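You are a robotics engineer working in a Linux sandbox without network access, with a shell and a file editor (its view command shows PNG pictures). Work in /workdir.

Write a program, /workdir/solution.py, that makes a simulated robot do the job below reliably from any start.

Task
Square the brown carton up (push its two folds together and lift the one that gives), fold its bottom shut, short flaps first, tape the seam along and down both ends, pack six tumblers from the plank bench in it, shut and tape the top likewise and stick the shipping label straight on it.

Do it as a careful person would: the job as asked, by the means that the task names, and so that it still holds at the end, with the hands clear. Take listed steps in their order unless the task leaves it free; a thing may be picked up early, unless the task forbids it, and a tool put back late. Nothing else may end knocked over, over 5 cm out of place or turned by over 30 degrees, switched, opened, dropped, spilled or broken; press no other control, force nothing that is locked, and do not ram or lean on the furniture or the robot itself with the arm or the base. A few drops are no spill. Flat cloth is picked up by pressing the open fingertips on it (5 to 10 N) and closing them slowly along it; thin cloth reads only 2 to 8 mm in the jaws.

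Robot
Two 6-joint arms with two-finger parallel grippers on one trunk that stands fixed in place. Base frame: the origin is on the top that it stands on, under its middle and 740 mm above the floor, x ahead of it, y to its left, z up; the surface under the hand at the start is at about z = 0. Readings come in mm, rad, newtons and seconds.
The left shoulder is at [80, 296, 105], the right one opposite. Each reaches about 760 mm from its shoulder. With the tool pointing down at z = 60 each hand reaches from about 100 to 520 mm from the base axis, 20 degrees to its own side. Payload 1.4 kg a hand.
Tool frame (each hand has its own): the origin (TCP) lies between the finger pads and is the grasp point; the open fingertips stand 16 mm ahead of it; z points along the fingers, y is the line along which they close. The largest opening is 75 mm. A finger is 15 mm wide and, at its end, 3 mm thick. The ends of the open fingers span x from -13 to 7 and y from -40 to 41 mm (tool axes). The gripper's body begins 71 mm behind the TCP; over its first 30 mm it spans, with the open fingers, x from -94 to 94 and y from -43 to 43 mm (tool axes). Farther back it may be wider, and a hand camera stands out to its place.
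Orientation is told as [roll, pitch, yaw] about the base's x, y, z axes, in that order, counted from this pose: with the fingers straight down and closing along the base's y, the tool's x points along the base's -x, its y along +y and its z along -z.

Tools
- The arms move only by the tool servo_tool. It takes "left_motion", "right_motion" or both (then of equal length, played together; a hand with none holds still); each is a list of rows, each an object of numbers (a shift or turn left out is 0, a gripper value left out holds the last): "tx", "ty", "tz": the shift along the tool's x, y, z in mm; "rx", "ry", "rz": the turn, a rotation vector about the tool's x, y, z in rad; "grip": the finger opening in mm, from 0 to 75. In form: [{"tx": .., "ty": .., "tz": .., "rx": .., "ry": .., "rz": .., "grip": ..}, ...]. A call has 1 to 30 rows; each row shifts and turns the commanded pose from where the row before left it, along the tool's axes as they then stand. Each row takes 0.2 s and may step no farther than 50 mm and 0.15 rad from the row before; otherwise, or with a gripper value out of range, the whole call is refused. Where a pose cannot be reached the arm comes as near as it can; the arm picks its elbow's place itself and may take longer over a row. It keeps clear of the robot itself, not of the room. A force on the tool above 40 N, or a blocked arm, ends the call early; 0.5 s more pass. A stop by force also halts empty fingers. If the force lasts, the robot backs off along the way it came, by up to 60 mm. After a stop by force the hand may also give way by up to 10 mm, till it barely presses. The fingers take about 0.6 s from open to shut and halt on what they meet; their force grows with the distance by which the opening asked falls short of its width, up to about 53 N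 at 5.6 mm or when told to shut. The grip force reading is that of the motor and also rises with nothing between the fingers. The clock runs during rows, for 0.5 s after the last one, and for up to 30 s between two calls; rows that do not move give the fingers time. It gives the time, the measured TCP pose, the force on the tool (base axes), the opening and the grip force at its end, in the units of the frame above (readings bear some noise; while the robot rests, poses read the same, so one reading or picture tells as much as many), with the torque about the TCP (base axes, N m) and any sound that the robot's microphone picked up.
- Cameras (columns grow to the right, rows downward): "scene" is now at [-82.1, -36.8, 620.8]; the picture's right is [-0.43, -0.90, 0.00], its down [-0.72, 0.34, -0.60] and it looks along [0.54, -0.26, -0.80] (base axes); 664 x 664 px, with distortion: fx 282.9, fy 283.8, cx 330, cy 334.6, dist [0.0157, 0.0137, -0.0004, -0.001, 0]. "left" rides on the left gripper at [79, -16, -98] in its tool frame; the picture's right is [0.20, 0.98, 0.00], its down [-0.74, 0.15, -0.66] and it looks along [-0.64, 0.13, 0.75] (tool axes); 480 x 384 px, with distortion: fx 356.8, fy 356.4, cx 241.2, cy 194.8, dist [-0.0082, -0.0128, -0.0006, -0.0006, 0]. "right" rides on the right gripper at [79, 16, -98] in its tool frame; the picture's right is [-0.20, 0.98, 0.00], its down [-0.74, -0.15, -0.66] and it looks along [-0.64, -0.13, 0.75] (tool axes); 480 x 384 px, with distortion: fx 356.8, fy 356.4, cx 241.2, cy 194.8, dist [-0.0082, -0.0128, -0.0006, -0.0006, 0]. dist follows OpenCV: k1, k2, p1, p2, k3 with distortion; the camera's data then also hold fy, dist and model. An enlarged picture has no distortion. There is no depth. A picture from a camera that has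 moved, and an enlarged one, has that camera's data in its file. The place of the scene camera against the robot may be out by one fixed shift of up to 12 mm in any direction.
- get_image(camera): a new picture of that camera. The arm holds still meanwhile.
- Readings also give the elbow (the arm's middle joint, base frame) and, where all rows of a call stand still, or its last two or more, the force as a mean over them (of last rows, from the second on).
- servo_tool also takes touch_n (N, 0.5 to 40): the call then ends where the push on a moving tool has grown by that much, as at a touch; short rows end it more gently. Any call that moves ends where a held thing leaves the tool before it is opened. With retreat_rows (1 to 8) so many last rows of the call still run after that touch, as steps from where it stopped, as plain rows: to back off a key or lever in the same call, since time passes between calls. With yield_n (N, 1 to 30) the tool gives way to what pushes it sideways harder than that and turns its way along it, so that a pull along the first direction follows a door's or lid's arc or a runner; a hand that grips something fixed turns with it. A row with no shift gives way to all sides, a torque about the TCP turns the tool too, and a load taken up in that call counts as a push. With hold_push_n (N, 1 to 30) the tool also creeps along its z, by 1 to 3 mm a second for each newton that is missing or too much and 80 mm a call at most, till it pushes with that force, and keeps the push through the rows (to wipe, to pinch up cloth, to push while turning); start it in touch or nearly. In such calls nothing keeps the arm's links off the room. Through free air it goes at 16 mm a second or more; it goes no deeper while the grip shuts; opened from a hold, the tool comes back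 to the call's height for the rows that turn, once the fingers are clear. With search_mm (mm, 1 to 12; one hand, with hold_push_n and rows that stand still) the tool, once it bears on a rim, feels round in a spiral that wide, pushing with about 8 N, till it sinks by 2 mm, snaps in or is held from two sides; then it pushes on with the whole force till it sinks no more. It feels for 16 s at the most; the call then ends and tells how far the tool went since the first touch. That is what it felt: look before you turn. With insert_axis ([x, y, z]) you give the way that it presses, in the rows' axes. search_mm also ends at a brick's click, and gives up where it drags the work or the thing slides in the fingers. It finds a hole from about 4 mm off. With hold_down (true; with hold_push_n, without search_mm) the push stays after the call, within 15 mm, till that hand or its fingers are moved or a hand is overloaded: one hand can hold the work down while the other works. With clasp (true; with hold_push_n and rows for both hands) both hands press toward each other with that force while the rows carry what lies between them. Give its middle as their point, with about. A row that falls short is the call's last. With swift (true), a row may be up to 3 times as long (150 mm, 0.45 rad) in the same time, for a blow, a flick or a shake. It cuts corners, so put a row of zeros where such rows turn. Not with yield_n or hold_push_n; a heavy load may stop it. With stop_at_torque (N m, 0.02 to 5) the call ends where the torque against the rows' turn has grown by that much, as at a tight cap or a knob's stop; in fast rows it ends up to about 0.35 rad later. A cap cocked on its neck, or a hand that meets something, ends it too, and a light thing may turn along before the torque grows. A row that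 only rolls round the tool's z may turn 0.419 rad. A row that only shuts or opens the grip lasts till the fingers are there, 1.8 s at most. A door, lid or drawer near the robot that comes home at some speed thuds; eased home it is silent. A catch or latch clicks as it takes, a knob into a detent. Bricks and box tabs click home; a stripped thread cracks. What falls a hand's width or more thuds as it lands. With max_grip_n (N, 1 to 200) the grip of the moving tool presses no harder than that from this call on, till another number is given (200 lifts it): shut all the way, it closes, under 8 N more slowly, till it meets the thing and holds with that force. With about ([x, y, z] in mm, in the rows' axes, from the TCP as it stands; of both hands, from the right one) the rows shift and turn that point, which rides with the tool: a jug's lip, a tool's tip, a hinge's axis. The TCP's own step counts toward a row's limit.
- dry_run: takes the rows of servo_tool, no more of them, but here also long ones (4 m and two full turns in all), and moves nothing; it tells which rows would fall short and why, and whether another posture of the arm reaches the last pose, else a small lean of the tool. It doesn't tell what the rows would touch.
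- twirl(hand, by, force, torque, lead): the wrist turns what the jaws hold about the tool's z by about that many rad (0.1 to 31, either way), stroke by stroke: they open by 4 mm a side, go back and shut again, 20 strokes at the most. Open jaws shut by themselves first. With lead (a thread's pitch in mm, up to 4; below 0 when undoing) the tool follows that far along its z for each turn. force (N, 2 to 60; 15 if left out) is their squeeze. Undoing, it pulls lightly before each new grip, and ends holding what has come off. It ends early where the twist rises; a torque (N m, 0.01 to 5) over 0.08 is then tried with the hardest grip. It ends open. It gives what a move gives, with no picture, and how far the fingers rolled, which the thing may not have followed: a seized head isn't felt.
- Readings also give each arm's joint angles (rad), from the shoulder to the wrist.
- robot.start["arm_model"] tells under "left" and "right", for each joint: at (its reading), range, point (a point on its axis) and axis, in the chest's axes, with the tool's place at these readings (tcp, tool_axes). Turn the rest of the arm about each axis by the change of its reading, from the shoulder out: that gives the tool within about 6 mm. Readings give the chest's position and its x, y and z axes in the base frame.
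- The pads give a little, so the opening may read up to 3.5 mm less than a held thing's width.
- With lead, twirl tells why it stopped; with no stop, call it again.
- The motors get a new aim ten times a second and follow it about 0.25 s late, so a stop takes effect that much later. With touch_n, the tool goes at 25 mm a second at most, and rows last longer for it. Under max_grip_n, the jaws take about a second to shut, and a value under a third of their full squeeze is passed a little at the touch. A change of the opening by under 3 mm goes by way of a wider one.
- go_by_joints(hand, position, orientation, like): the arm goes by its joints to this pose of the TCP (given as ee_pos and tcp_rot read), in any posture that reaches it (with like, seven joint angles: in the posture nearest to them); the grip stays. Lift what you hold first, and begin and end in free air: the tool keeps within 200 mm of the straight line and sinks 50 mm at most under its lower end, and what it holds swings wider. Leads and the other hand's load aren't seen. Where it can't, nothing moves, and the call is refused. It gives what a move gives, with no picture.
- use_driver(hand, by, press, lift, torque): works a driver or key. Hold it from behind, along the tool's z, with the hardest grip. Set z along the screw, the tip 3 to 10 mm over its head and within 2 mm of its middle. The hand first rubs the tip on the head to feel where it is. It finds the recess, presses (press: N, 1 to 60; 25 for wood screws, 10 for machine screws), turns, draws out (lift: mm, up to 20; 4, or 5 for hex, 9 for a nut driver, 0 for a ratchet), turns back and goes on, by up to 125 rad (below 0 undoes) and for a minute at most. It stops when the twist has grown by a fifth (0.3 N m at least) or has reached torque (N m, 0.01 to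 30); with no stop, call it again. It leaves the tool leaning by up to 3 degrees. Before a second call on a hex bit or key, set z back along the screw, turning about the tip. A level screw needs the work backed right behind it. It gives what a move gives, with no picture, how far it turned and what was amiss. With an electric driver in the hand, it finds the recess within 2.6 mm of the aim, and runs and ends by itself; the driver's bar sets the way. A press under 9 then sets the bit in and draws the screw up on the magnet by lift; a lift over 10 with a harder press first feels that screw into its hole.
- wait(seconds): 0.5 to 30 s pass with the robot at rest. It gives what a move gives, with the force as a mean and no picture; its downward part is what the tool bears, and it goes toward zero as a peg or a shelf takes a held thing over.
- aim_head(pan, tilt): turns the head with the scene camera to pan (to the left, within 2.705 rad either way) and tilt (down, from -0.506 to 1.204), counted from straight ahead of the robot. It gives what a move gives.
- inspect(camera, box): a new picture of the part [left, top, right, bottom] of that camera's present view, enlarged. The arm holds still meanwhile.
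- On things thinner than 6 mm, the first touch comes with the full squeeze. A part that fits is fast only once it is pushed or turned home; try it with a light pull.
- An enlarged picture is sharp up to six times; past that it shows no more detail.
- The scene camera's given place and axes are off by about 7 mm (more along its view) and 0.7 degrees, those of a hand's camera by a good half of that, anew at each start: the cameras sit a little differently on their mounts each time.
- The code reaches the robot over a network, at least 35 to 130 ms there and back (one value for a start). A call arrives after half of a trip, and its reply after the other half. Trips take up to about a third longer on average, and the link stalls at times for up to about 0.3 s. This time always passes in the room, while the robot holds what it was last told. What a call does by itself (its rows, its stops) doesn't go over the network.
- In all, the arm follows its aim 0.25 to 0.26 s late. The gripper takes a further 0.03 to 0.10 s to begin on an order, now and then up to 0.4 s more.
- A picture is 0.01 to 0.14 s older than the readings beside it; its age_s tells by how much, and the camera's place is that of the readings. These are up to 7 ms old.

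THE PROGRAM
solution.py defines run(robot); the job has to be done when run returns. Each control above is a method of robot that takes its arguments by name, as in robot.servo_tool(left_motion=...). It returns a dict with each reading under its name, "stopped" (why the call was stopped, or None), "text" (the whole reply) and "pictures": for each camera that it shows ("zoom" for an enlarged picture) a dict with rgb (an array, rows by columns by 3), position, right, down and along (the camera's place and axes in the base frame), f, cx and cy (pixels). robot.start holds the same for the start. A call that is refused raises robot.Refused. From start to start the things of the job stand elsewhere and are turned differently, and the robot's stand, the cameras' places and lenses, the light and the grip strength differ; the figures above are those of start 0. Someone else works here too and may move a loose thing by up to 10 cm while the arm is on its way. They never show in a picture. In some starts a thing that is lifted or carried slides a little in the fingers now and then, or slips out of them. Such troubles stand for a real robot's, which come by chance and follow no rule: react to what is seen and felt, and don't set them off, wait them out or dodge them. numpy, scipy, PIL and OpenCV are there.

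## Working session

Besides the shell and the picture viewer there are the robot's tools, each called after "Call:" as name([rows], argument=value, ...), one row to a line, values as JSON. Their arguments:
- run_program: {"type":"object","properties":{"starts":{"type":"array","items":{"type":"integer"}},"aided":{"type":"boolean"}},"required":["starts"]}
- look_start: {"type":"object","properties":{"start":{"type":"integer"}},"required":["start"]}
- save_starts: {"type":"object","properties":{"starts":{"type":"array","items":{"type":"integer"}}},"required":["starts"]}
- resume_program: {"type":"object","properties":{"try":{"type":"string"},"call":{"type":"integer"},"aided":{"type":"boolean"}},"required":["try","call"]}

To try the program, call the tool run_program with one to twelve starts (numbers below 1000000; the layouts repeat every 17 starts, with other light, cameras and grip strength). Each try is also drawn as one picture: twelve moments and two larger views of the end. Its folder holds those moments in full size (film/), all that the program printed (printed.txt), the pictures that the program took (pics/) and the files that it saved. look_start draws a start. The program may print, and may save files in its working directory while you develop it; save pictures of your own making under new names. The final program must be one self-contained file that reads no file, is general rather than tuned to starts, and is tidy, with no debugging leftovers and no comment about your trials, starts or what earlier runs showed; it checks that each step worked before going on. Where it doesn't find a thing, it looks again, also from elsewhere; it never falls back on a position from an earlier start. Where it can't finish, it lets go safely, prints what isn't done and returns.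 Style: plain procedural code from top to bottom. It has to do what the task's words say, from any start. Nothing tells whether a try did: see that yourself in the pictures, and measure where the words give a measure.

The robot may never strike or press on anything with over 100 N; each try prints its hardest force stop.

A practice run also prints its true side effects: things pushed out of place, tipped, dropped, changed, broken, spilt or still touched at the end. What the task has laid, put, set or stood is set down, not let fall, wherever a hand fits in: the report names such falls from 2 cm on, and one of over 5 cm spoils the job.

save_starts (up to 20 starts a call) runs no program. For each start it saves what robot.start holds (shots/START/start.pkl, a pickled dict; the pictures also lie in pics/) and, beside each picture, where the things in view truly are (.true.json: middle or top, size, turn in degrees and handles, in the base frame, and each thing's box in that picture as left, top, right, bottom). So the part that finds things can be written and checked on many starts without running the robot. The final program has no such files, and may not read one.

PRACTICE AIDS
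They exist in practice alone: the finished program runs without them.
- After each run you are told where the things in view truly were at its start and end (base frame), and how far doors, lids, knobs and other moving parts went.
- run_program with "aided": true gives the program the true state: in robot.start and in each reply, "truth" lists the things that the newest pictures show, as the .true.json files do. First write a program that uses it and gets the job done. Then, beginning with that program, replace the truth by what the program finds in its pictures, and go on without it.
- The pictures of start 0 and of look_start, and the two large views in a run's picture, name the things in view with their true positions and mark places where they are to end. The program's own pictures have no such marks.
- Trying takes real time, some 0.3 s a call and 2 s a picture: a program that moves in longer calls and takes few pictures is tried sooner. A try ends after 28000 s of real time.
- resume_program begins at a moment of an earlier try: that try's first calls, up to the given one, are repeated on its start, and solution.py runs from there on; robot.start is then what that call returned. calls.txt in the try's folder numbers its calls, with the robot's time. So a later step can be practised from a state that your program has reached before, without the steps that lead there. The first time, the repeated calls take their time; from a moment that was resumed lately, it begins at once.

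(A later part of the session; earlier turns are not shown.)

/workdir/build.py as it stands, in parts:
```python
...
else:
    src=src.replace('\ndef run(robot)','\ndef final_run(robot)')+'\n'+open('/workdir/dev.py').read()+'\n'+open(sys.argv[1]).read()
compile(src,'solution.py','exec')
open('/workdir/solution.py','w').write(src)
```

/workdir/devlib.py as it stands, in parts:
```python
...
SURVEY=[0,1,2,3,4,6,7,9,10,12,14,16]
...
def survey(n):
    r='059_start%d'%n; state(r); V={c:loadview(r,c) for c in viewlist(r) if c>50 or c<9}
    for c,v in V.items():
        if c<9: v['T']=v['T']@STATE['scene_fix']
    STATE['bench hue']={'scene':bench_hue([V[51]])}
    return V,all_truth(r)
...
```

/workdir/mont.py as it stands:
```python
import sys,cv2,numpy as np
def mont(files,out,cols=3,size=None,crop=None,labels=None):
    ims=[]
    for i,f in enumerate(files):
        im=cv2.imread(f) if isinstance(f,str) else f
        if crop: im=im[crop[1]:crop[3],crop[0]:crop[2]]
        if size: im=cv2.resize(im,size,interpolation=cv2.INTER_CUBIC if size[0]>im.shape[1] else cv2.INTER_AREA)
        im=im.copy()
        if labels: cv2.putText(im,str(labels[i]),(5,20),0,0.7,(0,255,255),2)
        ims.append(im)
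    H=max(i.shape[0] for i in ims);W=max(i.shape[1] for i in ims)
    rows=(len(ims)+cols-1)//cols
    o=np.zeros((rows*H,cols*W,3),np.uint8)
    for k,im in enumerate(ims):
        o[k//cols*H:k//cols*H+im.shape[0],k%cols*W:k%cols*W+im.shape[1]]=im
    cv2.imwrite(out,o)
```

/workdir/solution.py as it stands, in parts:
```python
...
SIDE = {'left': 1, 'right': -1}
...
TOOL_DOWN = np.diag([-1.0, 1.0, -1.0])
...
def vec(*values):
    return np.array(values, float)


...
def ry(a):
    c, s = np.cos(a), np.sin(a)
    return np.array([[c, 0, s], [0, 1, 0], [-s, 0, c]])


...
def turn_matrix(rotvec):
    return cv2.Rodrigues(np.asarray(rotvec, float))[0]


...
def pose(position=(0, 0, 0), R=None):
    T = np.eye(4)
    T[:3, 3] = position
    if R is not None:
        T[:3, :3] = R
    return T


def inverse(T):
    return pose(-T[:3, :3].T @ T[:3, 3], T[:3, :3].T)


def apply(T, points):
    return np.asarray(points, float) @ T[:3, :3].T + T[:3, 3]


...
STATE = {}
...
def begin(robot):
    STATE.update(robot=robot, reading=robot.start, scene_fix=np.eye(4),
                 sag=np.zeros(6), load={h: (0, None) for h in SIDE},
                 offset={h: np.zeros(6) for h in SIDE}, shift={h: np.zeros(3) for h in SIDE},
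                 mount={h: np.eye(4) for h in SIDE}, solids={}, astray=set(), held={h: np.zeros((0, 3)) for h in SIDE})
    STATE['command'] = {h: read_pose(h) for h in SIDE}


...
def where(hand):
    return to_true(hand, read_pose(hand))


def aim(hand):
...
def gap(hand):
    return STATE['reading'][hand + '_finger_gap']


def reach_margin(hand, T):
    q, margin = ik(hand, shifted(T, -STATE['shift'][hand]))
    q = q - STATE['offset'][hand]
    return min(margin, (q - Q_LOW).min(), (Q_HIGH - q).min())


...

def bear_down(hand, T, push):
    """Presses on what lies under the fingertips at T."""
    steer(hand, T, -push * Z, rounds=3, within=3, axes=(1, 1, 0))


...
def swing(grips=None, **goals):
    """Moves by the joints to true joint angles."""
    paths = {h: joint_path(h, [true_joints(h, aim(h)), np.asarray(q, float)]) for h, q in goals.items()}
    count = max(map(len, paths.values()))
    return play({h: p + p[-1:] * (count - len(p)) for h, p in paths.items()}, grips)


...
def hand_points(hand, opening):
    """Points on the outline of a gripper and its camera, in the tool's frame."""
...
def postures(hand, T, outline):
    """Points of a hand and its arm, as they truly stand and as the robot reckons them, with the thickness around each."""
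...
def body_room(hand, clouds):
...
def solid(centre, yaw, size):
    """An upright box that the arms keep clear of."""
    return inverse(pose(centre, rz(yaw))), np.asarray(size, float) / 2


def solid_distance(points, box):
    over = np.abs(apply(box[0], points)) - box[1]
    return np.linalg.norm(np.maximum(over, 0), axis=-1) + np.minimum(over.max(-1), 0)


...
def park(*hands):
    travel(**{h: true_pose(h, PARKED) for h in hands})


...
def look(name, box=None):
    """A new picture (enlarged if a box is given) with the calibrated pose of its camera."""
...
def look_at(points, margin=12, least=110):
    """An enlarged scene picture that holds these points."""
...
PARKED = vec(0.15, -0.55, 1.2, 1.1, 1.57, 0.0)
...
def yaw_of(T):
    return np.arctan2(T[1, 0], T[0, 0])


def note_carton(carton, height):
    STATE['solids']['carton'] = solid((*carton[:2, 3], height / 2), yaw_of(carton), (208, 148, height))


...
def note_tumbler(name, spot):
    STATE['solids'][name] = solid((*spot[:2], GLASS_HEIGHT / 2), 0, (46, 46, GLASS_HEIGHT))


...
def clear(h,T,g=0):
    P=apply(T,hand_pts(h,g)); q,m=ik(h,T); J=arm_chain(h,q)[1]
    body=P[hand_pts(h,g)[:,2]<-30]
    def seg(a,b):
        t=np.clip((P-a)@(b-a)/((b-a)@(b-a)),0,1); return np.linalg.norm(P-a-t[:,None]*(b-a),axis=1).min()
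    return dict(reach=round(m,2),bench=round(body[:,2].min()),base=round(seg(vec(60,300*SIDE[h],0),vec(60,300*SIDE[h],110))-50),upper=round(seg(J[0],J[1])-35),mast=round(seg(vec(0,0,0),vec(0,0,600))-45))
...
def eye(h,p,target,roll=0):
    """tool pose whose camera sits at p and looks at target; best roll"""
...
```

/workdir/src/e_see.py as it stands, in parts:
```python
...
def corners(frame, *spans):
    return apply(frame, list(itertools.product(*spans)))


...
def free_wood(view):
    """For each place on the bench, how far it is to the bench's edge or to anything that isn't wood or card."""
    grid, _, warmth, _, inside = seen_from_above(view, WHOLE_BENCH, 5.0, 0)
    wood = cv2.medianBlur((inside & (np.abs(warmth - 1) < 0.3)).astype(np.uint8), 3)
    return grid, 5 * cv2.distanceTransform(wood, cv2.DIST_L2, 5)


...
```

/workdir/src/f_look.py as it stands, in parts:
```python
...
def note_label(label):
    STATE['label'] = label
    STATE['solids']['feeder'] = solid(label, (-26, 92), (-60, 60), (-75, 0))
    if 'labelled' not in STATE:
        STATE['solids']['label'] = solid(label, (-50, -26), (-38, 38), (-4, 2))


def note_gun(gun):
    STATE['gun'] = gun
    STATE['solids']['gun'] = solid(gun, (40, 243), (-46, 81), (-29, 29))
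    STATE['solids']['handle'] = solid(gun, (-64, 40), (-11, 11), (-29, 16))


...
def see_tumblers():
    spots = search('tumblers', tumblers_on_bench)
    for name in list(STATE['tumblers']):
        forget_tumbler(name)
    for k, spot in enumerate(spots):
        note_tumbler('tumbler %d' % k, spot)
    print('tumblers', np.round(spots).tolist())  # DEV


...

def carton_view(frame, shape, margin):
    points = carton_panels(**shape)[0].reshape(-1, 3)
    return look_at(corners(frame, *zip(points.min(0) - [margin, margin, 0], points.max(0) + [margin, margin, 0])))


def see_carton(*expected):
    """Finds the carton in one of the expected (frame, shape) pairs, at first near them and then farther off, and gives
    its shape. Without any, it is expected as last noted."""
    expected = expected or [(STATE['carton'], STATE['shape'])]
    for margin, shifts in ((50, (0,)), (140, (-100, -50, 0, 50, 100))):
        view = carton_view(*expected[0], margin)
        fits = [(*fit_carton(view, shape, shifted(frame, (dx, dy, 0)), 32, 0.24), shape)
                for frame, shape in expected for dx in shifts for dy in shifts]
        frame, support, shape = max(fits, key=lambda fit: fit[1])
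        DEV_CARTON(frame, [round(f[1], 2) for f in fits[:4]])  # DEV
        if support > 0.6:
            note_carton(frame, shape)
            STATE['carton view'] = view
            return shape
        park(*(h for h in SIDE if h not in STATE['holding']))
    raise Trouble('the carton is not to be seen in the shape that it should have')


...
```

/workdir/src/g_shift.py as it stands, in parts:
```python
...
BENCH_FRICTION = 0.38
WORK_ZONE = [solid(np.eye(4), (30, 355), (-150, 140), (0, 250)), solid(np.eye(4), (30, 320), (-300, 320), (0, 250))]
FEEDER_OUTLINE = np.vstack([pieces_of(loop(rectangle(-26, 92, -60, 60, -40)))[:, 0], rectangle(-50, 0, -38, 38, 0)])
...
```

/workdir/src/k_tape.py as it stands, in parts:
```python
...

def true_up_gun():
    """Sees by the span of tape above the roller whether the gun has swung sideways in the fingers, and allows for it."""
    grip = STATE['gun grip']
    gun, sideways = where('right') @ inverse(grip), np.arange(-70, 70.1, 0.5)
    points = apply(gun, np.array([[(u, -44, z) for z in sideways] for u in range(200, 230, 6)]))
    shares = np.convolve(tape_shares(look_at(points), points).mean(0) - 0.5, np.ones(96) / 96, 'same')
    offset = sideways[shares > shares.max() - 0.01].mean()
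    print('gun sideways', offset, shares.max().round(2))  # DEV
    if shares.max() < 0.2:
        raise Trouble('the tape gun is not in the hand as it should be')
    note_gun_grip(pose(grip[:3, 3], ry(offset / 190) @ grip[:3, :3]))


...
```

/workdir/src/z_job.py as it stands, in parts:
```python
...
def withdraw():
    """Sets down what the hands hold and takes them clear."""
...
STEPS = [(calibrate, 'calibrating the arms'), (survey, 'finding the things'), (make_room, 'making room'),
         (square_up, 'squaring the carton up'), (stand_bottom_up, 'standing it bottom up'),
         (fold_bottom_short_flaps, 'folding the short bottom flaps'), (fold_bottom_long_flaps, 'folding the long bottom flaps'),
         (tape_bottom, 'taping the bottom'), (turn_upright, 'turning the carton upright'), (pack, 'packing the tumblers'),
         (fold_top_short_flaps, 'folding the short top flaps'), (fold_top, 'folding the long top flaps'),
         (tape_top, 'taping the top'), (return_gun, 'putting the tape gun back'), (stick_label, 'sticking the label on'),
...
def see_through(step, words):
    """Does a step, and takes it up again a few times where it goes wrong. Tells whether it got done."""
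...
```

```bash
cd /workdir; cat src/z_job.py; cat dry.py; cat devlib.py; cat plan.py
```

```text
# ---------------------------------------------------------------- the job, step by step
# Each step starts from what it sees, so that it can be taken up again after a mishap.

def make_room():
    """Moves the tumblers and, if it must be, the label feeder out of the way of the carton and the hands."""
    label, berth = STATE['label'], feeder_berth()
    zones = list(WORK_ZONE)
    if berth is not label:
        zones += [solid(T, (-50, 110), (-190, 190), (-75, 100)) for T in frames_along([label, berth], 40)]
    note_label(berth)
    zones += [solid(T, (-180, 180), (-125, 125), (0, 100)) for T in flat_route()]
    note_label(label)
    clear_tumblers(zones)
    if berth is not label:
        slide_feeder(berth, confirm_label)
        see_label()
    see_tumblers()
    clear_tumblers(zones)


def fetch_carton():
    for _ in range(4):
        distance, angle = apart(STATE['carton'], SQUARING_SITE)
        if distance < 14 and angle < 0.09:
            return
        spots = [(x, y, 13) for y in (0, 30, -30) for x in (-60, 0, -100, 60)]
        margin, way = drag_poses(flat_route(), spots, 75, ['carton'])
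        print('drag', round(distance), round(np.degrees(angle)), 'margin', margin)  # DEV
        if margin < 0:
            break
        drag(way, 75, 12, 1, confirm_carton)
        note_carton(SQUARING_SITE, FLAT)
        park('right')
        see_carton()
    raise Trouble('the flat carton cannot be brought between the arms')


def square_up():
    if STATE['shape'] is FLAT:
        fetch_carton()
        flat = STATE['carton']
        square_carton()
        note_carton(flat @ place(-65, 0, 0), TUBE)
        park('right')
        if see_carton((STATE['carton'], TUBE), (flat, FLAT)) is FLAT:
            raise Trouble('the carton has not opened')


def tip_over(before, after, site, turn, half):
    """Rolls the carton from one shape into the next, unless it has that already."""
    if STATE['shape'] is before:
        bring_carton(site, 14)
        start = STATE['carton']
        goal = pose(site[:3, 3], start[:3, :3])
        roll_over(start @ place(0, 0, turn), half, goal)
        if see_carton((goal, after), (start, before)) is before:
            raise Trouble('the carton has not turned over')


def stand_bottom_up():
    tip_over(TUBE, STANDING, STANDING_SITE, 90, 104)


def fold_bottom_short_flaps():
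    bring_carton(STANDING_SITE, 14)
    fold_flap_pair(STATE['carton'] @ place(0, 0, 90), 102, 158, (52, 30), 0, 20, 138)
    see_carton((STATE['carton'], HALF_FOLDED), (STATE['carton'], STANDING))
    if min(see_flaps(0, 1)) < 66:
        raise Trouble('a short bottom flap has not stayed down')


def fold_bottom_long_flaps():
    if apart(STATE['carton'], SITE)[1] > 0.6:
        turn_by_flap(SITE)
        see_carton()
    bring_carton(SITE)
    fold_flap_pair(STATE['carton'], 72, 162, (57, 57), 0.45, 0, 90)
    see_carton((STATE['carton'], BOTTOM_FOLDED), (STATE['carton'], HALF_FOLDED))
    if min(see_flaps(2, 3)) < 35:
        raise Trouble('a long bottom flap has not stayed down')


def tape_shut(shut, depth):
    bring_carton(SITE)
    loose = STATE['shape']
    take_gun()
    whole = tape_seam(shut, depth)
    park('left')
    put_gun_down()
    park('right')
    if see_carton((STATE['carton'], shut), (STATE['carton'], loose)) is not shut or not tape_shows() or not whole:
        raise Trouble('the tape does not run unbroken along the seam and down both ends')


def tape_bottom():
    tape_shut(BOTTOM_TAPED, 52)


def turn_upright():
    tip_over(BOTTOM_TAPED, ON_END, SITE, 0, 74)
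    tip_over(ON_END, UPRIGHT, SITE, 0, 74)
    bring_carton(SITE)
    park('left', 'right')


def pack():
    see_tumblers()
    for _ in range(20):
        if len(STATE['packed']) == 6:
            return
        pack_next()
    raise Trouble('not all tumblers are packed')


def fold_top_short_flaps():
    bring_carton(SITE)
    angles = see_flaps(0, 1)
    carton = crease_top_short_flaps([h for h, angle in zip(('left', 'right'), angles) if angle < 52])
    see_carton((carton, TOP_CREASED), (carton, UPRIGHT))
    if min(see_flaps(0, 1)) < 52:
        raise Trouble('a short top flap has not stayed down')


def fold_top():
    travel({h: 0 for h in SIDE}, **{h: at_top_end(h, STATE['carton'], -22, 46) for h in SIDE})
    hold_top_short_flaps()
    fold_top_long_flaps()
    note_carton(STATE['carton'], TOP_FOLDED)
    park('left', 'right')
    see_carton((STATE['carton'], TOP_FOLDED), (STATE['carton'], TOP_CREASED))
    if min(see_flaps(2, 3)) < 38:
        raise Trouble('a long top flap has not stayed down')


def tape_top():
    tape_shut(TOP_TAPED, 43)


def return_gun():
    home = STATE['homes']['gun']
    for _ in range(4):
        see_gun()
        distance = max(np.linalg.norm(apply(STATE['gun'], p) - apply(home, p)) for p in (0 * X, ROLL))
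        print('gun from home', distance, np.degrees(apart(STATE['gun'], home)[1]))  # DEV
        if distance < 35 and apart(STATE['gun'], home)[1] < 0.3:
            return
        drag_gun(home)
    raise Trouble('the tape gun is not back in its place')


def stick_label():
    if 'labelled' not in STATE:
        see_label()
        for _ in range(3):
            margin, site, hand, pick, lay, help_poses, spot, azimuth, up = label_plan()
            if site is STATE['carton']:
                break
            bring_carton(site)
        if margin < 0 or site is not STATE['carton']:
            raise Trouble('the hands have no room to bring the label to the carton')
        STATE['label spot'] = inverse(site) @ spot
        lay_label(hand, pick, lay, help_poses, azimuth, up)
    see_carton()
    label, size = fit_label(STATE['carton view'], STATE['carton'] @ STATE['label spot'])
    if np.abs(size - (100, 76)).max() > 15:
        raise Trouble('the label does not lie on the carton')
    smooth_label(label)
    see_carton()
    label, size = fit_label(STATE['carton view'], label)
    print('label', (inverse(STATE['carton']) @ label)[:2, 3], np.degrees(yaw_of(inverse(STATE['carton']) @ label)), size)  # DEV
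    if abs(np.sin(yaw_of(inverse(STATE['carton']) @ label))) > 0.14:
        print('The label is not quite straight.')


def return_feeder():
    label, home = STATE['label'], STATE['homes']['label']
    distance = apart(label, home)[0]
    if distance > 38:
        goal = between(label, home, 1 - 20 / distance)
        outline = apply(goal, FEEDER_OUTLINE[:-4])
        here = STATE['carton']
        for site in [here] + LABEL_SITES:
            note_carton(site, TOP_TAPED)
            if solid_distance(outline, STATE['solids']['carton']).min() > 10 and feeder_clasp(goal)[0] > 5:
                break
        note_carton(here, TOP_TAPED)
        bring_carton(site)
        slide_feeder(goal, lambda: None)


def withdraw():
    """Sets down what the hands hold and takes them clear."""
    for hand in SIDE:
        name, spot, _ = STATE['holding'].get(hand, (None, None, None))
        if name and name != 'label' and gap(hand) < 10:
            let_go(hand, 62)
            name = None
        if name is None and gap(hand) < 10:
            set_grip(hand, 20)
        STATE['command'][hand] = read_pose(hand)
        STATE['astray'].add(hand)
        if np.abs(true_joints(hand, aim(hand)) - PARKED).max() > 0.2:
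            move(step=15, **{hand: max((raised(hand, aim(hand), up) for up in (60, 30, 0)), key=lambda T: reach_margin(hand, T) > 0)})
        realign(hand)
    for hand, (name, spot, _) in list(STATE['holding'].items()):
        if OTHER[hand] not in STATE['holding']:
            park(OTHER[hand])
        if name == 'gun':
            put_gun_down()
        elif name != 'label':
            put_tumbler(hand, spot)
    park('left', 'right')


def look_again():
    """After a mishap: where the carton and the loose things are now."""
    if 'homes' in STATE:
        if STATE['shape'] is FLAT:
            note_carton(search('carton', flat_carton_in), FLAT)
        else:
            see_carton()
        if len(STATE['packed']) < 6:
            see_tumblers()
        if 'labelled' not in STATE:
            see_label()


STEPS = [(calibrate, 'calibrating the arms'), (survey, 'finding the things'), (make_room, 'making room'),
         (square_up, 'squaring the carton up'), (stand_bottom_up, 'standing it bottom up'),
         (fold_bottom_short_flaps, 'folding the short bottom flaps'), (fold_bottom_long_flaps, 'folding the long bottom flaps'),
         (tape_bottom, 'taping the bottom'), (turn_upright, 'turning the carton upright'), (pack, 'packing the tumblers'),
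         (fold_top_short_flaps, 'folding the short top flaps'), (fold_top, 'folding the long top flaps'),
         (tape_top, 'taping the top'), (return_gun, 'putting the tape gun back'), (stick_label, 'sticking the label on'),
         (return_feeder, 'putting the label feeder back')]


def see_through(step, words):
    """Does a step, and takes it up again a few times where it goes wrong. Tells whether it got done."""
    for tried in range(DEV_TRIES):
        try:
            if tried:
                withdraw()
                look_again()
            step()
            return True
        except (Trouble, STATE['robot'].Refused) as trouble:
            print('While %s: %s' % (words, trouble))
            DEV_TROUBLE(step, tried)  # DEV
    return False


def run(robot):
    begin(robot)
    for k, (step, words) in enumerate(STEPS):
        if not see_through(step, words):
            try:
                withdraw()
            except (Trouble, robot.Refused) as trouble:
                print('The hands are not clear: %s' % trouble)
            print('Not done: ' + ', '.join(words for _, words in STEPS[k:]) + '.')
            return
    print('The carton is packed, taped and labelled.')
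# kinematic dry run of solution.py (dev experiments that restore a mark)
import os,sys,pickle,numpy as np
os.makedirs('/tmp/dry',exist_ok=True); os.chdir('/tmp/dry')
g={}; exec(compile(open('/workdir/solution.py').read(),'solution.py','exec'),g)
S=g['STATE']; R=g['Rotation']
class Fake:
    class Refused(Exception): pass
    start=pickle.load(open('/workdir/shots/2/start.pkl','rb'))
    def servo_tool(s,left_motion=None,right_motion=None,**kw):
        r=dict(S['reading']); out=[]
        for h,m in (('left',left_motion),('right',right_motion)):
            if not m: continue
            T=S['command'][h]; r[h+'_ee_pos']=list(T[:3,3]); r[h+'_tcp_rot']=list(R.from_matrix(T[:3,:3]@g['TOOL_DOWN']).as_euler('xyz'))
            rooms=[]
            for row in m[::-1]:
                if np.linalg.norm([row['tx'],row['ty'],row['tz']])>50 or np.linalg.norm([row['rx'],row['ry'],row['rz']])>0.15: print('   ROW TOO LONG',h,row)
                rooms.append(g['room'](h,g['to_true'](h,T),g['hand_points'](h,row.get('grip',r[h+'_finger_gap']))))
                T=T@g['inverse'](g['pose']([row['tx'],row['ty'],row['tz']],g['turn_matrix']([row['rx'],row['ry'],row['rz']])))
            if 'grip' in m[-1]:
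                r[h+'_finger_gap']=m[-1]['grip']
                import inspect
                names=[f.function for f in inspect.stack()]
                if m[-1]['grip']==0 and 'set_grip' in names: r[h+'_finger_gap']={'take_gun':22,'take_tumbler':47}.get(names[names.index('set_grip')+1],0)
            if min(rooms)<8: out.append('%s room %d (row %d/%d)'%(h,min(rooms),len(m)-np.argmin(rooms),len(m)))
            n=len(m)
        r['clock']+=0.2*n+0.7; r['stopped']=None; r['text']=''
        if out: print('   call',g['DEV']['calls'],*out)
        return r
    def __getattr__(s,n): return lambda **kw: S['reading']
def look(*a,**k): g['DEV']['calls']+=1; return None
for n in ('look','look_at','snap'): g[n]=look
for n in ('show','gshow','said','angles'): g[n]=lambda *a,**k:None
g['run'](Fake())
import glob,pickle,sys
exec(''.join(open(f).read() for f in sorted(glob.glob('/workdir/src/*.py'))))
np.set_printoptions(precision=2,suppress=True,linewidth=220)
from mont import mont
def rundir(r): return sorted(glob.glob(f'/workdir/runs/{r}*'))[-1]
def loadview(run,n):
    d=rundir(run); v=pickle.load(open(f'{d}/views/{n:03d}.pkl','rb'))
    v['rgb']=cv2.imread(f'{d}/views/{n:03d}.png')[...,::-1].copy(); return v
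def viewlist(run): return sorted(int(f.split('/')[-1][:-4]) for f in glob.glob(rundir(run)+'/views/*.pkl'))
def down(yaw=0, tilt=0, az=None):
    az = yaw if az is None else az
    return rz(az) @ ry(-tilt) @ rz(yaw - az) @ TOOL_DOWN
def logs(run):
    out=[]
    with open(rundir(run)+'/log.pkl','rb') as f:
        while True:
            try: out.append(pickle.load(f))
            except EOFError: return out
rad=np.radians
def blank(): STATE.update(sag=np.zeros(6), load={h:(0,None) for h in SIDE}, offset={h:np.zeros(6) for h in SIDE}, shift={h:np.zeros(3) for h in SIDE},held={h:np.zeros((0,3)) for h in SIDE},solids={})
def dense(hand,g):
    P=hand_points(hand,g); ex=[]
    for s in (1,-1):
        prof=[(16,2,-4),(0,4.5,-19),(-15,7,-35),(-28,12,-48),(-42,18,-62),(-50,22,-77),(-58,27,-92),(-70,27,-92)]
        ex+=[(x,s*min(g/2+th,56),z) for z,th,x0 in prof for x in np.linspace(x0,7,6)]
        ex+=[(x,s*43,z) for z in (-75,-95) for x in np.linspace(-92,5,6)]
    return np.vstack([P,ex])
def forces(run,mark='end',lo=0,hi=9999,point=TIP):
    st,_=pickle.load(open(rundir(run)+'/mark_%s.pkl'%mark,'rb')); STATE.update(st)
    for n,cmd,r in logs(run):
        if not lo<=n<=hi: continue
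        out=[]
        for h in SIDE:
            qc=ik(h,cmd[h])[0]; q=ik(h,read_pose(h,r))[0]; tau=(qc-q)*STIFFNESS
            J=jacobian(h,q,point)[:3]*1e-3; w=1/np.array([1,1,1,.15,.15,.15])
            F=np.linalg.lstsq(J.T*w[:,None],tau*w,rcond=None)[0]
            out.append('%s tip %s F %s'%(h[0],apply(to_true(h,read_pose(h,r)),point).round(),F.round(1)))
        print(n,' | '.join(out))
import json
def layout(n):
    out={}
    for f in glob.glob(f'/workdir/shots/{n}/pics/*.true.json'):
        d=json.load(open(f)); d=d if isinstance(d,list) else d.get('things',d)
        for t in d:
            p=t.get('centre') or t.get('top') or t.get('middle')
            out[(t['name'],tuple(p))]=t
    return list(out.values())
def named(L,name): return [t for t in L if t['name']==name]
SURVEY=[0,1,2,3,4,6,7,9,10,12,14,16]
def sv(n,call): return loadview('059_start%d'%n if n!=1 else '059_start1/../059_start1',call)
def rundir(r):
    return '/workdir/runs/'+r if os.path.isdir('/workdir/runs/'+r) else sorted(glob.glob(f'/workdir/runs/{r}*'))[-1]
import os
def state(run,mark='end'): STATE.update(pickle.load(open(rundir(run)+'/mark_%s.pkl'%mark,'rb'))[0])
def all_truth(run):
    out={}
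    for c in viewlist(run):
        v=pickle.load(open(f'{rundir(run)}/views/{c:03d}.pkl','rb'))
        for t in v['truth'] or []: out[(t['name'],tuple(t.get('centre') or t.get('top') or t.get('middle')))]=t
    return list(out.values())
DEV_SCORES=[]
def survey(n):
    r='059_start%d'%n; state(r); V={c:loadview(r,c) for c in viewlist(r) if c>50 or c<9}
    for c,v in V.items():
        if c<9: v['T']=v['T']@STATE['scene_fix']
    STATE['bench hue']={'scene':bench_hue([V[51]])}
    return V,all_truth(r)
def err(T,t,dyaw=0,local=(0,0,0)):
    C=pose((*t['centre'][:2],0),rz(rad(t['yaw']+dyaw)))@pose(local); E=inverse(C)@T
    return np.round([E[0,3],E[1,3],np.degrees(yaw_of(E))],1)
def draw(view,pieces,col=(255,0,0)):
    im=view.setdefault('drawn',view['rgb'].copy())
    for a,b in project(view,pieces): cv2.line(im,tuple(np.int32(a*8)),tuple(np.int32(b*8)),col,1,cv2.LINE_AA,3)
    return im[...,::-1]
from devlib import *
P=pickle.load(open('layouts.pkl','rb'))
def px(p): p=np.asarray(p); return np.stack([250-p[...,1]*.36,350-p[...,0]*.36],-1).astype(np.int32)
def poly(im,T,x0,x1,y0,y1,col): cv2.polylines(im,[px(apply(T,rectangle(x0,x1,y0,y1,0)))],True,col,1)
def chart(L,im=None):
    im=np.full((420,600,3),255,np.uint8)
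    for k in range(-900,901,100): cv2.line(im,tuple(px((k,900))),tuple(px((k,-1000))),(225,225,225)); cv2.line(im,tuple(px((-200,k))),tuple(px((1000,k))),(225,225,225))
    for c,r in (((0,0),45),((60,300),50),((60,-300),50)): cv2.circle(im,tuple(px(c)),int(r*.36),(0,0,0),-1)
    poly(im,L['wall'],0,5,-900,900,(255,0,0)); poly(im,L['leaflet'],0,193,-210,210,(120,120,120)); poly(im,L['label'],-26,92,-60,60,(0,0,0)); poly(im,L['label'],-50,50,-38,38,(0,160,0))
    poly(im,L['flat'],-170,-30,-115,115,(0,90,180)); poly(im,L['flat'],-30,170,-115,115,(0,90,180))
    poly(im,L['gun'],-64,70,-11,11,(0,0,255)); cv2.circle(im,tuple(px(apply(L['gun'],ROLL))),19,(0,120,255)); cv2.circle(im,tuple(px(apply(L['gun'],ROLLER))),4,(0,0,0))
    for t in L['tumblers']: cv2.circle(im,tuple(px(t)),9,(0,150,150),-1)
    poly(im,pose((190,-35,0),rz(rad(10))),-104,104,-74,74,(255,0,255))
    return im
if __name__=='__main__':
    ims=[]
    for n,L in P.items():
        im=chart(L); cv2.putText(im,str(n),(5,25),0,.9,(0,0,0),2); ims.append(im[:400,60:580])
    cv2.imwrite('v/a.png',np.vstack([np.hstack(ims[i:i+4]) for i in (0,4,8)]))
```

```bash
cd /workdir; cp dev.py dev_old.py; cp dry.py dry_old.py
cat > dev.py <<'EOF'
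# ---- development harness (never part of the final program)
import pickle, time, json, os, traceback, builtins, glob
np.set_printoptions(precision=2, suppress=True, linewidth=220)
DEV = {'calls': 0, 't0': time.time(), 'troubles': 0}
SHAPES = {n: globals()[n] for n in 'FLAT TUBE STANDING HALF_FOLDED BOTTOM_FOLDED BOTTOM_TAPED ON_END UPRIGHT TOP_CREASED TOP_FOLDED TOP_TAPED'.split()}
rad = np.radians
def print(*a, **k):
    with open('log.txt', 'a') as f: builtins.print('[%d]' % DEV['calls'], *a, file=f)
    if a and isinstance(a[0], str) and a[0].startswith(('While', 'Not done', 'The ')): builtins.print('[%d]' % DEV['calls'], *a)
class Counted:
    def __init__(s, robot): s._r = robot; s.start = robot.start; s.Refused = robot.Refused
    def __getattr__(s, name):
        f = getattr(s._r, name)
        def g(**kw):
            DEV['calls'] += 1
            r = f(**kw)
            if name == 'servo_tool':
                with open('log.pkl', 'ab') as o: pickle.dump((DEV['calls'], dict(STATE['command']), {k: v for k, v in r.items() if k != 'pictures'}), o)
                if r.get('heard') and 'rip' not in str(r['heard']): print('   HEARD', r['heard'])
            return r
        return g
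def DEV_VIEW(name, view):
    os.makedirs('views', exist_ok=True)
    pickle.dump({k: v for k, v in view.items() if k != 'rgb'} | {'name': name, 'truth': STATE.get('truth'), 'hands': {h: where(h) for h in SIDE}, 'gaps': {h: gap(h) for h in SIDE}, 'carton': STATE.get('carton')}, open('views/%03d.pkl' % DEV['calls'], 'wb'))
    view['call'] = DEV['calls']
    cv2.imwrite('views/%03d.png' % DEV['calls'], view['rgb'][..., ::-1], [cv2.IMWRITE_PNG_COMPRESSION, 1])
def shape_name(shape): return next((n for n, s in SHAPES.items() if s is shape), None)
def mark(name):
    st = {k: v for k, v in STATE.items() if k not in ('robot', 'shape', 'truth')}
    for k in ('overview', 'carton view'):
        if st.get(k): st[k] = {a: b for a, b in st[k].items() if a not in ('tones', 'card')}
    st['reading'] = {k: v for k, v in st['reading'].items() if k != 'pictures'}
    st['shape name'] = shape_name(STATE.get('shape'))
    pickle.dump((st, DEV['calls']), open('mark_%s.pkl' % name, 'wb'))
    print('MARK', name, 'clock', STATE['reading']['clock'], 'real', round(time.time() - DEV['t0']), 'cpu', round(time.process_time()))
def restore(run, name):
    st, DEV['calls'] = pickle.load(open('/workdir/runs/%s/mark_%s.pkl' % (run, name), 'rb'))
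    STATE.update(st)
    if st.get('shape name'): STATE['shape'] = SHAPES[st['shape name']]
def truth(*keys):
    return [t for t in (STATE.get('truth') or []) if any(k in t['name'] for k in keys)]
def angles():
    short = lambda n: ''.join({'back': 'K', 'bottom': 'b', 'top': 't', 'flap': '', 'wall': ''}.get(w, w[0].upper()) for w in n.split()[2:]) or 'C'
    if STATE.get('truth'): print('      ', ' '.join(sorted('%s=%s' % (short(t['name']), round(t['now']) if 'now' in t else (t.get('centre') or t.get('top'), t.get('yaw'), t.get('tilt'))) for t in truth('brown carton'))).replace('.0,', ',').replace(', ', ','))
def DEV_CARTON(frame, supports):
    print('   carton', frame[:2, 3].round(), round(np.degrees(yaw_of(frame)), 1), np.round(supports, 2)); angles()
class Halt(Exception): pass
def DEV_TROUBLE(step, tried):
    DEV['troubles'] += 1
    print(''.join(traceback.format_exc().split('\n    ')[0:0]), [f.name for f in traceback.extract_tb(__import__('sys').exc_info()[2])][1:])
    mark('trouble%d' % DEV['troubles']); look('scene')
    if 'carton' in STATE: snap()
    if DEV['troubles'] >= DEV.get('halt', 99): raise Halt()
def snap(points=None):
    if DEV.get('snaps', True):
        v = look_at(corners(STATE['carton'], (-130, 130), (-110, 110), (0, 230)) if points is None else points); angles(); return v
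def from_mark(robot, marks):
    """restores the mark that matches the moment resumed; gives its name"""
    def miss(m):
        r = pickle.load(open('/workdir/runs/%s/mark_%s.pkl' % m, 'rb'))[0]['reading']
        return abs(r['clock'] - robot.start['clock']) / 300 + sum(np.abs(np.subtract(r[h + '_joint angles'], robot.start[h + '_joint angles'])).sum() for h in SIDE)
    m = min(marks, key=miss); restore(*m); builtins.print('resumed', m, DEV['calls']); print('resumed', m)
    return m[1]
def job(first=None, last=None):
    names = [s.__name__ for s, _ in STEPS]
    for step, words in STEPS[names.index(first) + 1 if first else 0:names.index(last) + 1 if last else None]:
        if not see_through(step, words):
            builtins.print('FAILED at', step.__name__); withdraw(); return False
        mark(step.__name__)
    return True
def run(robot):
    begin(Counted(robot))
    try:
        experiment(robot)
    except Halt:
        builtins.print('halted')
    except Exception:
        print(traceback.format_exc()); builtins.print(traceback.format_exc()[-500:])
    mark('end'); builtins.print('calls', DEV['calls'], 'clock', round(STATE['reading']['clock']), 'real', round(time.time() - DEV['t0']))
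EOF
sed -i 's/range(DEV_TRIES)/range(3)/' src/z_job.py
cat > e.py <<'EOF'
def experiment(robot):
    job()
EOF
cat > dry.py <<'EOF'
# kinematic dry run of the whole job with faked perception:  python3 dry.py LAYOUT [last step]
import os,sys,pickle,inspect,time,builtins,numpy as np
n=int(sys.argv[1]); os.makedirs('/tmp/dry%d'%n,exist_ok=True); os.chdir('/tmp/dry%d'%n)
import glob
src=''.join(open(f).read() for f in sorted(glob.glob('/workdir/src/*.py'))).replace('\ndef run(robot)','\ndef final_run(robot)')+open('/workdir/dev.py').read()
g={}; exec(compile(src,'solution.py','exec'),g); globals().update({k:v for k,v in g.items() if not k.startswith('__') and k!='print'})
S=STATE; L=pickle.load(open('/workdir/layouts.pkl','rb'))[n]
QUIET=('   roll','   lift','   fold','   drag','   levels','   shoved','   packed','take','MARK','   carton')
def say(*a,**k):
    if not (a and isinstance(a[0],str) and a[0].startswith(QUIET)): builtins.print(*[round(float(x),1) if isinstance(x,(float,np.floating)) else x for x in a])
g['print']=say
WORST={}
class Fake:
    class Refused(Exception): pass
    start=pickle.load(open('/workdir/shots/2/start.pkl','rb'))
    def servo_tool(s,left_motion=None,right_motion=None,**kw):
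        r=dict(S['reading']); names=[]; f=sys._getframe()
        while f: names.append(f.f_code.co_name); f=f.f_back
        who=next(x for x in names[1:] if x not in ('g','play','move','steer','set_grip','go','roll','lift','bear_down','<genexpr>','<listcomp>','swing','dab','let_go'))
        for h,m in (('left',left_motion),('right',right_motion)):
            if not m: continue
            T=S['command'][h]; U=aim(h); r[h+'_ee_pos']=list(U[:3,3]); r[h+'_tcp_rot']=list(Rotation.from_matrix(U[:3,:3]@TOOL_DOWN).as_euler('xyz'))
            for row in m[::-1]:
                if np.linalg.norm([row['tx'],row['ty'],row['tz']])>50 or np.linalg.norm([row['rx'],row['ry'],row['rz']])>0.15: print('   ROW TOO LONG',who,h,row)
                out=hand_points(h,row.get('grip',r[h+'_finger_gap'])); clouds,thick=postures(h,T,out)
                vals={'reach':100*reach_margin(h,T)+8,'body':body_room(h,clouds)+5}
                load=apply(T,S['held'][h]); pts=np.vstack([clouds[0],load]); ar=np.r_[thick,np.zeros(len(load))]
                for name,box in S['solids'].items():
                    if name=='carton' and who!='travel': continue
                    if who in ('take_tumbler','put_tumbler') and name.startswith('tumbler') and np.linalg.norm((S['tumblers'][name]-T[:3,3])[:2])<30: continue
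                    if who in ('take_gun','put_gun_down') and name in GUN_PARTS or 'drag_gun' in names and name in GUN_PARTS or who=='lay_label' and name in ('label',) or 'slide_feeder' in names and name=='feeder': continue
                    vals[name]=(solid_distance(pts,box)-ar).min()
                for k,v in vals.items():
                    if v<8: WORST[(who,h,k)]=min(WORST.get((who,h,k),99),round(v))
                T=T@inverse(pose([row['tx'],row['ty'],row['tz']],turn_matrix([row['rx'],row['ry'],row['rz']])))
            if 'grip' in m[-1]:
                r[h+'_finger_gap']=m[-1]['grip']
                if m[-1]['grip']==0 and 'set_grip' in names: r[h+'_finger_gap']={'take_gun':22,'take_tumbler':47}.get(names[names.index('set_grip')+1],0)
            k=len(m)
        r['clock']+=0.2*k+0.7; r['stopped']=None; r['text']=''; r['heard']='snap' if 'tape_seam' in names and '<genexpr>' in names else 'rip'
        return r
    def __getattr__(s,n): return lambda **kw: S['reading']
def nothing(*a,**k): return None
for name in ('look','look_at','snap','confirm_carton','confirm_label','true_up_gun','carton_view','mark','DEV_CARTON'): g[name]=nothing
def parked(): park('left','right')
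for name in ('see_tumblers','see_gun','see_label'): g[name]=parked
def fake_survey():
    swing(left=PARKED,right=PARKED)
    S['solids']['wall']=solid(L['wall'],(0,200),(-2000,2000),(-100,1500)); S['solids']['leaflet']=solid(L['leaflet']@pose(R=ry(np.pi/6)),(0,170),(-210,210),(0,306))
    S['wood']=pickle.load(open('/workdir/woods.pkl','rb'))[n]
    note_label(L['label']); note_carton(L['flat'],FLAT); note_gun(L['gun'])
    for k,t in enumerate(L['tumblers']): note_tumbler('tumbler %d'%k,t)
    S['homes']={'label':S['label'],'gun':S['gun']}; S['carton view']=None
def see_carton(*e):
    if e: note_carton(*e[0])
    return S['shape']
g.update(see_carton=see_carton,confirm_gun=lambda:S['gun'],feel_down=lambda *a:0,tape_shows=lambda:True,fit_carton=lambda v,s,f,*a:(f,1),
    fit_label=lambda v,f:(f,vec(100,76)),see_flaps=lambda *k:[0,0] if S['shape'] is UPRIGHT else [80,80],
    tumblers_in=lambda v,a,**k:[vec(a[0]+15,a[2]+15)])
begin(Fake()); fake_survey()
for step,words in STEPS[2:]:
    t=time.time(); c=S['reading']['clock']; WORST.clear()
    try: step()
    except Trouble as e:
        import traceback; print('TROUBLE',step.__name__,e,[f.name for f in traceback.extract_tb(sys.exc_info()[2])][1:]); print(WORST); break
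    print('==',step.__name__,'cpu %d sim %d'%(time.time()-t,S['reading']['clock']-c),' '.join('%s.%s.%s=%d'%(a,b[0],k,v) for (a,b,k),v in WORST.items()))
    if step.__name__ in sys.argv[2:]: break
EOF
cat > t.py <<'EOF'
from devlib import *
W={}
for n in SURVEY:
    V,tr=survey(n); W[n]=free_wood(V[51])
pickle.dump(W,open('woods.pkl','wb'))
EOF
python3 t.py; time python3 dry.py 0
```

```text
berth -269.3 [  0. -50.]
TROUBLE make_room there is no place to slide the label feeder to ['make_room', 'feeder_berth']
{}
real	0m27.527s
user	0m27.589s
sys	0m0.153s
```

```bash
cd /workdir; python3 plan.py; cat > t.py <<'EOF'
from devlib import *
P=pickle.load(open('layouts.pkl','rb'))
for n,L in P.items():
    print(n,[round(solid_distance(apply(L['label'],FEEDER_OUTLINE),z).min()) for z in WORK_ZONE], L['label'][:2,3].round(), round(np.degrees(yaw_of(L['label']))), L['leaflet'][:2,3].round(), round(np.degrees(yaw_of(L['leaflet']))), L['wall'][:2,3].round())
EOF
python3 t.py
```

```text
0 [-4, 31] [ 414. -134.] 50 [ 717. -353.] 65 [385. 378.]
1 [16, 51] [432.  66.] -24 [ 506. -267.] 4 [740.  13.]
2 [-22, 13] [384. -43.] -2 [ 495. -389.] 10 [740.  -6.]
3 [8, 16] [ 398. -196.] 45 [ 662. -283.] 45 [385. 378.]
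4 [104, 87] [ 469. -267.] 45 [ 732. -358.] 44 [385. 378.]
6 [-52, -17] [ 364. -103.] 25 [ 658. -277.] 50 [385. 378.]
7 [203, 160] [ 540. -337.] 45 [ 804. -428.] 44 [385. 378.]
9 [-75, -63] [312.  22.] 9 [ 489. -198.] 2 [745.  13.]
10 [-35, -75] [ 297. -167.] 6 [ 518. -334.] 0 [740.  -6.]
12 [219, 190] [ 552. -396.] 72 [ 766. -342.] 53 [385. 378.]
14 [104, 87] [ 469. -267.] 45 [ 734. -354.] 45 [385. 378.]
16 [104, 87] [ 469. -267.] 45 [ 726. -355.] 45 [385. 378.]
```

View /workdir/v/a.png

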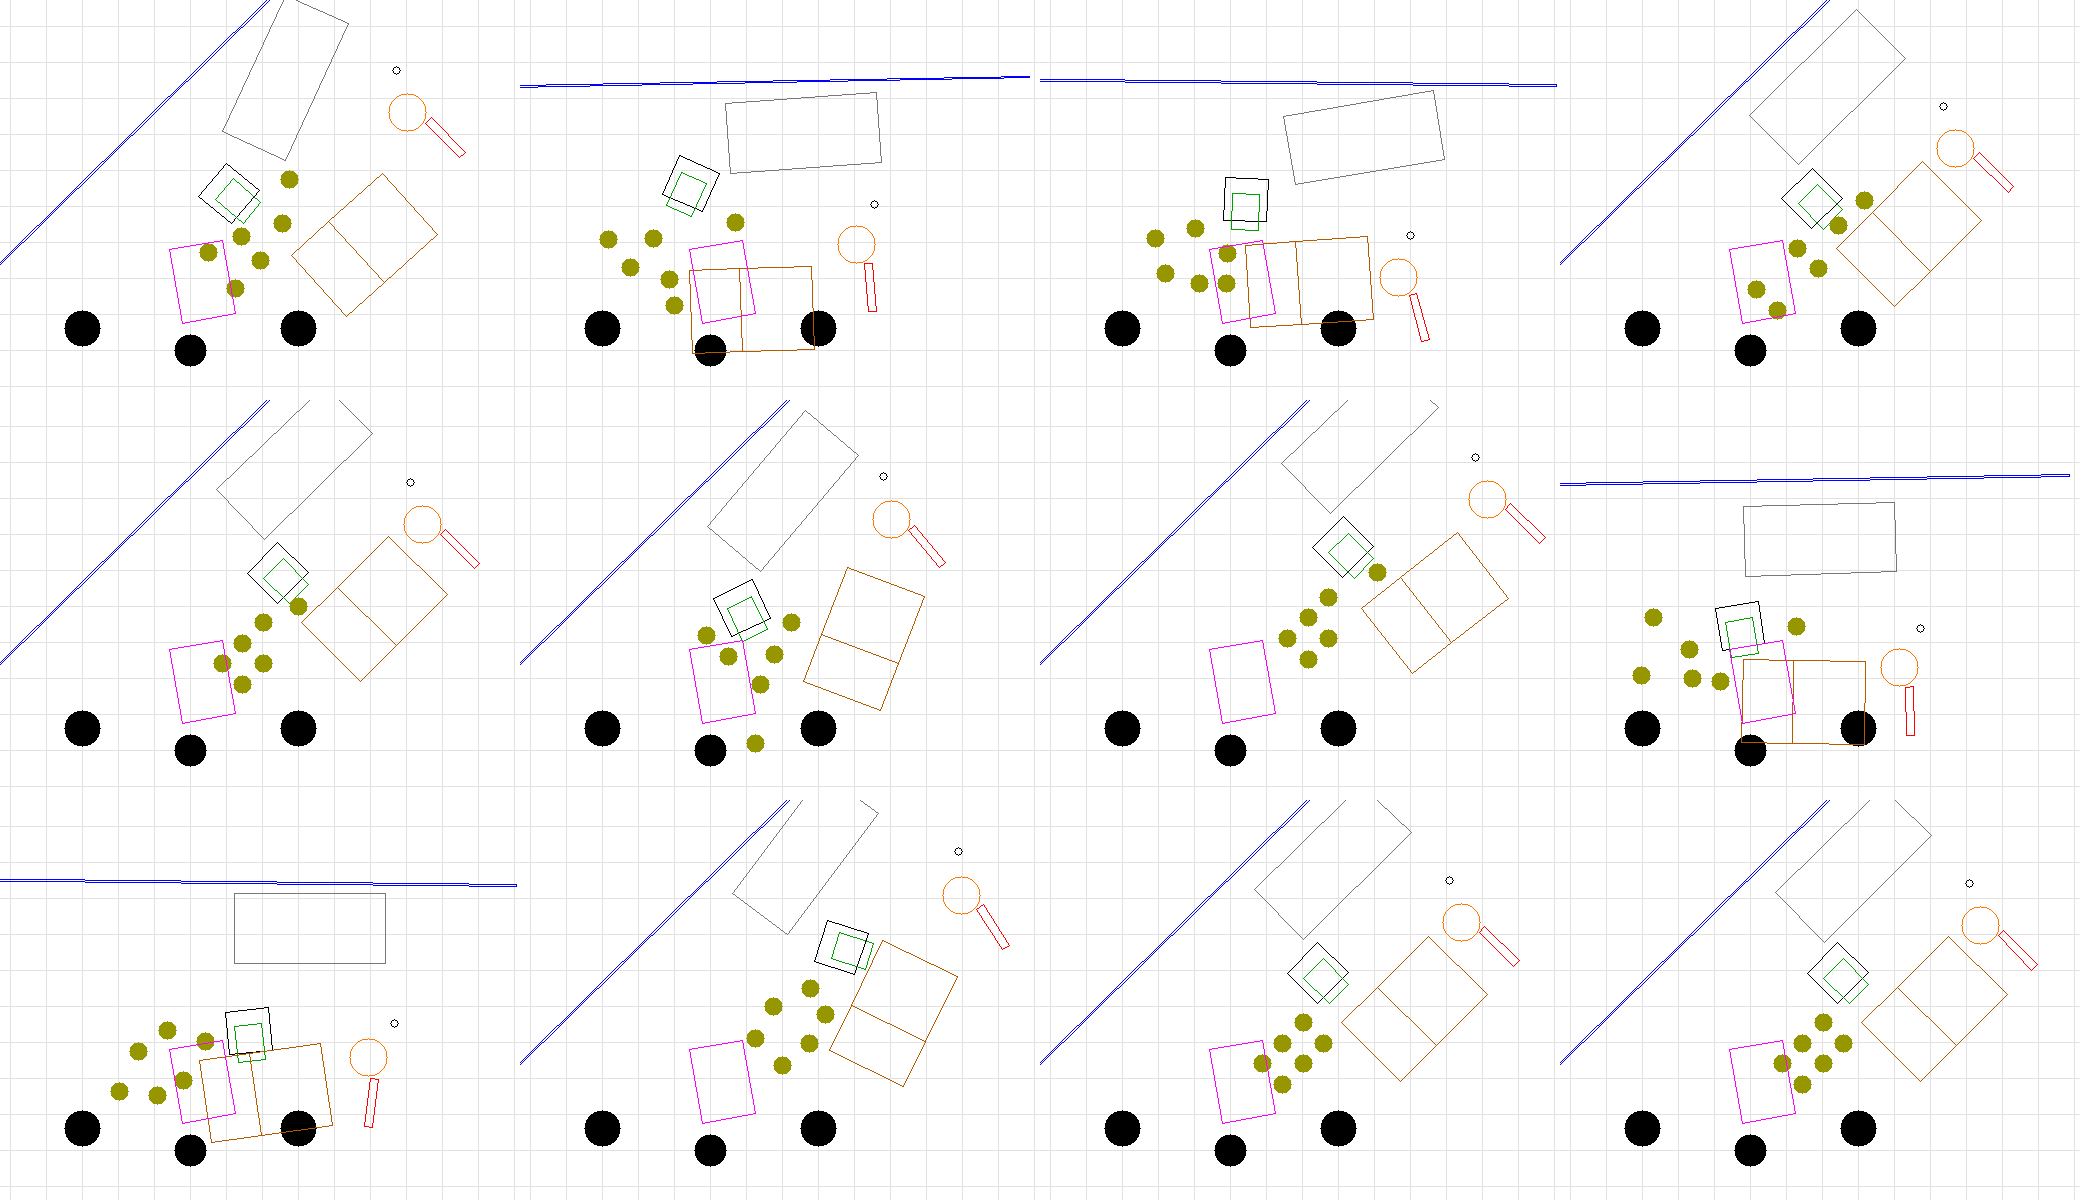

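```bash
cd /workdir; python3 - <<'EOF'
import re
s=open('src/g_shift.py').read()
s=s.replace("WORK_ZONE = [solid(np.eye(4), (30, 355), (-150, 140), (0, 250)), solid(np.eye(4), (30, 320), (-300, 320), (0, 250))]",
"WORK_ZONE = [solid(np.eye(4), (30, far), across, (0, 250)) for far, across in ((358, (-55, 30)), (335, (-130, 130)), (315, (-300, 320)))]")
open('src/g_shift.py','w').write(s)
EOF
(for n in 0 1 2 3 4 6; do echo "##### $n"; timeout 280 python3 dry.py $n; done > /tmp/d1.txt 2>&1 &) ; (for n in 7 9 10 12; do echo "##### $n"; timeout 280 python3 dry.py $n; done > /tmp/d2.txt 2>&1 &); sleep 200; cut -c1-250 /tmp/d1.txt /tmp/d2.txt
```

```text
##### 0
route 22.0 16
relocate right 0 [ 440. -360.]
relocate right 0 [400.  40.]
TROUBLE make_room the right hand cannot reach along its way ['make_room', 'clear_tumblers', '<genexpr>', 'relocate', 'put_tumbler', 'move']
{('take_tumbler', 'right', 'label'): 7}
##### 1
route 22.0 5
relocate right 0 [ 380. -140.]
relocate left 0 [400. 220.]
relocate left 0 [300. 360.]
relocate left 0 [200. 360.]
relocate right 0 [ 360. -240.]
TROUBLE make_room the right hand cannot reach along its way ['make_room', 'clear_tumblers', '<genexpr>', 'relocate', 'take_tumbler', 'move']
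{}
##### 2
berth 13.7 [40. 20.]
route 22.0 7
relocate left 0 [420. 220.]
relocate left 0 [360. 300.]
relocate right 0 [ 380. -280.]
relocate left 0 [220. 360.]
relocate right 0 [ 380. -380.]
relocate right 0 [ 420. -460.]
slide feeder -1.5
== make_room cpu 6 sim 122 carry.l.tumbler 1=0 carry.r.tumbler 0=-2
route 22.0 7
drag 202 4 margin 18
   tight way left 4 [59, 4]
== square_up cpu 1 sim 54 square_carton.l.body=-35
carry 52 0 margin 18
clasp left 19 0.4 [37. 37. 30.]
clasp right 13 0.4 [37. 37. 30.]
== stand_bottom_up cpu 2 sim 25 
   tight way left 16 [-10, 59]
   tight way right 16 [-10, 59]
== fold_bottom_short_flaps cpu 0 sim 16 travel.l.carton=2 travel.r.carton=2
turn by flap 42.7 right
   tight way right 4 [59, 4]
   tight way right 10 [4, 59]
== fold_bottom_long_flaps cpu 1 sim 31 travel.r.carton=4
palm 25
palm 25
== tape_bottom cpu 6 sim 113 
clasp left 34 0.3 [30. 37. 37.]
clasp right 18 0.7 [37. 37. 37.]
TROUBLE turn_upright the right hand cannot reach its goal ['turn_upright', 'tip_over', 'roll_over', 'travel']
{}
##### 3
route 22.0 16
relocate right 0 [ 540. -320.]
TROUBLE make_room the right hand cannot reach along its way ['make_room', 'clear_tumblers', '<genexpr>', 'relocate', 'put_tumbler', 'move']
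{}
##### 4
route 21.5 17
relocate right 0.7 [ 420. -140.]
   tight way right 11 [6, 38]
relocate right 0 [400. -40.]
relocate right 0 [380.  60.]
TROUBLE make_room the right hand cannot reach along its way ['make_room', 'clear_tumblers', '<genexpr>', 'relocate', 'put_tumbler', 'move']
{('take_tumbler', 'right', 'label'): -1}
##### 6
berth -79.4 [ 30. -50.]
TROUBLE make_room there is no place to slide the label feeder to ['make_room', 'feeder_berth']
{}
##### 7
route 22.0 19
relocate right 0 [ 480. -200.]
TROUBLE make_room the right hand cannot reach along its way ['make_room', 'clear_tumblers', '<genexpr>', 'relocate', 'put_tumbler', 'move']
{}
##### 9
berth 12.4 [90. 70.]
route 22.0 7
relocate left 0 [360. 340.]
relocate right 0 [ 360. -200.]
relocate left 0 [280. 400.]
relocate left 0 [200. 440.]
relocate right 0 [ 400. -280.]
TROUBLE make_room the right hand cannot reach along its way ['make_room', 'clear_tumblers', '<genexpr>', 'relocate', 'take_tumbler', 'move']
{}
##### 10
berth 16.6 [100.  20.]
route 22.0 7
relocate left 0 [380. 140.]
relocate left 0 [460. 100.]
TROUBLE make_room the left hand cannot reach along its way ['make_room', 'clear_tumblers', '<genexpr>', 'relocate', 'put_tumbler', 'move']
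{}
##### 12
route 21.5 17
relocate right 0 [400. -80.]
relocate left 0 [400.  20.]
TROUBLE make_room the left hand cannot reach along its way ['make_room', 'clear_tumblers', '<genexpr>', 'relocate', 'take_tumbler', 'move']
{}
```

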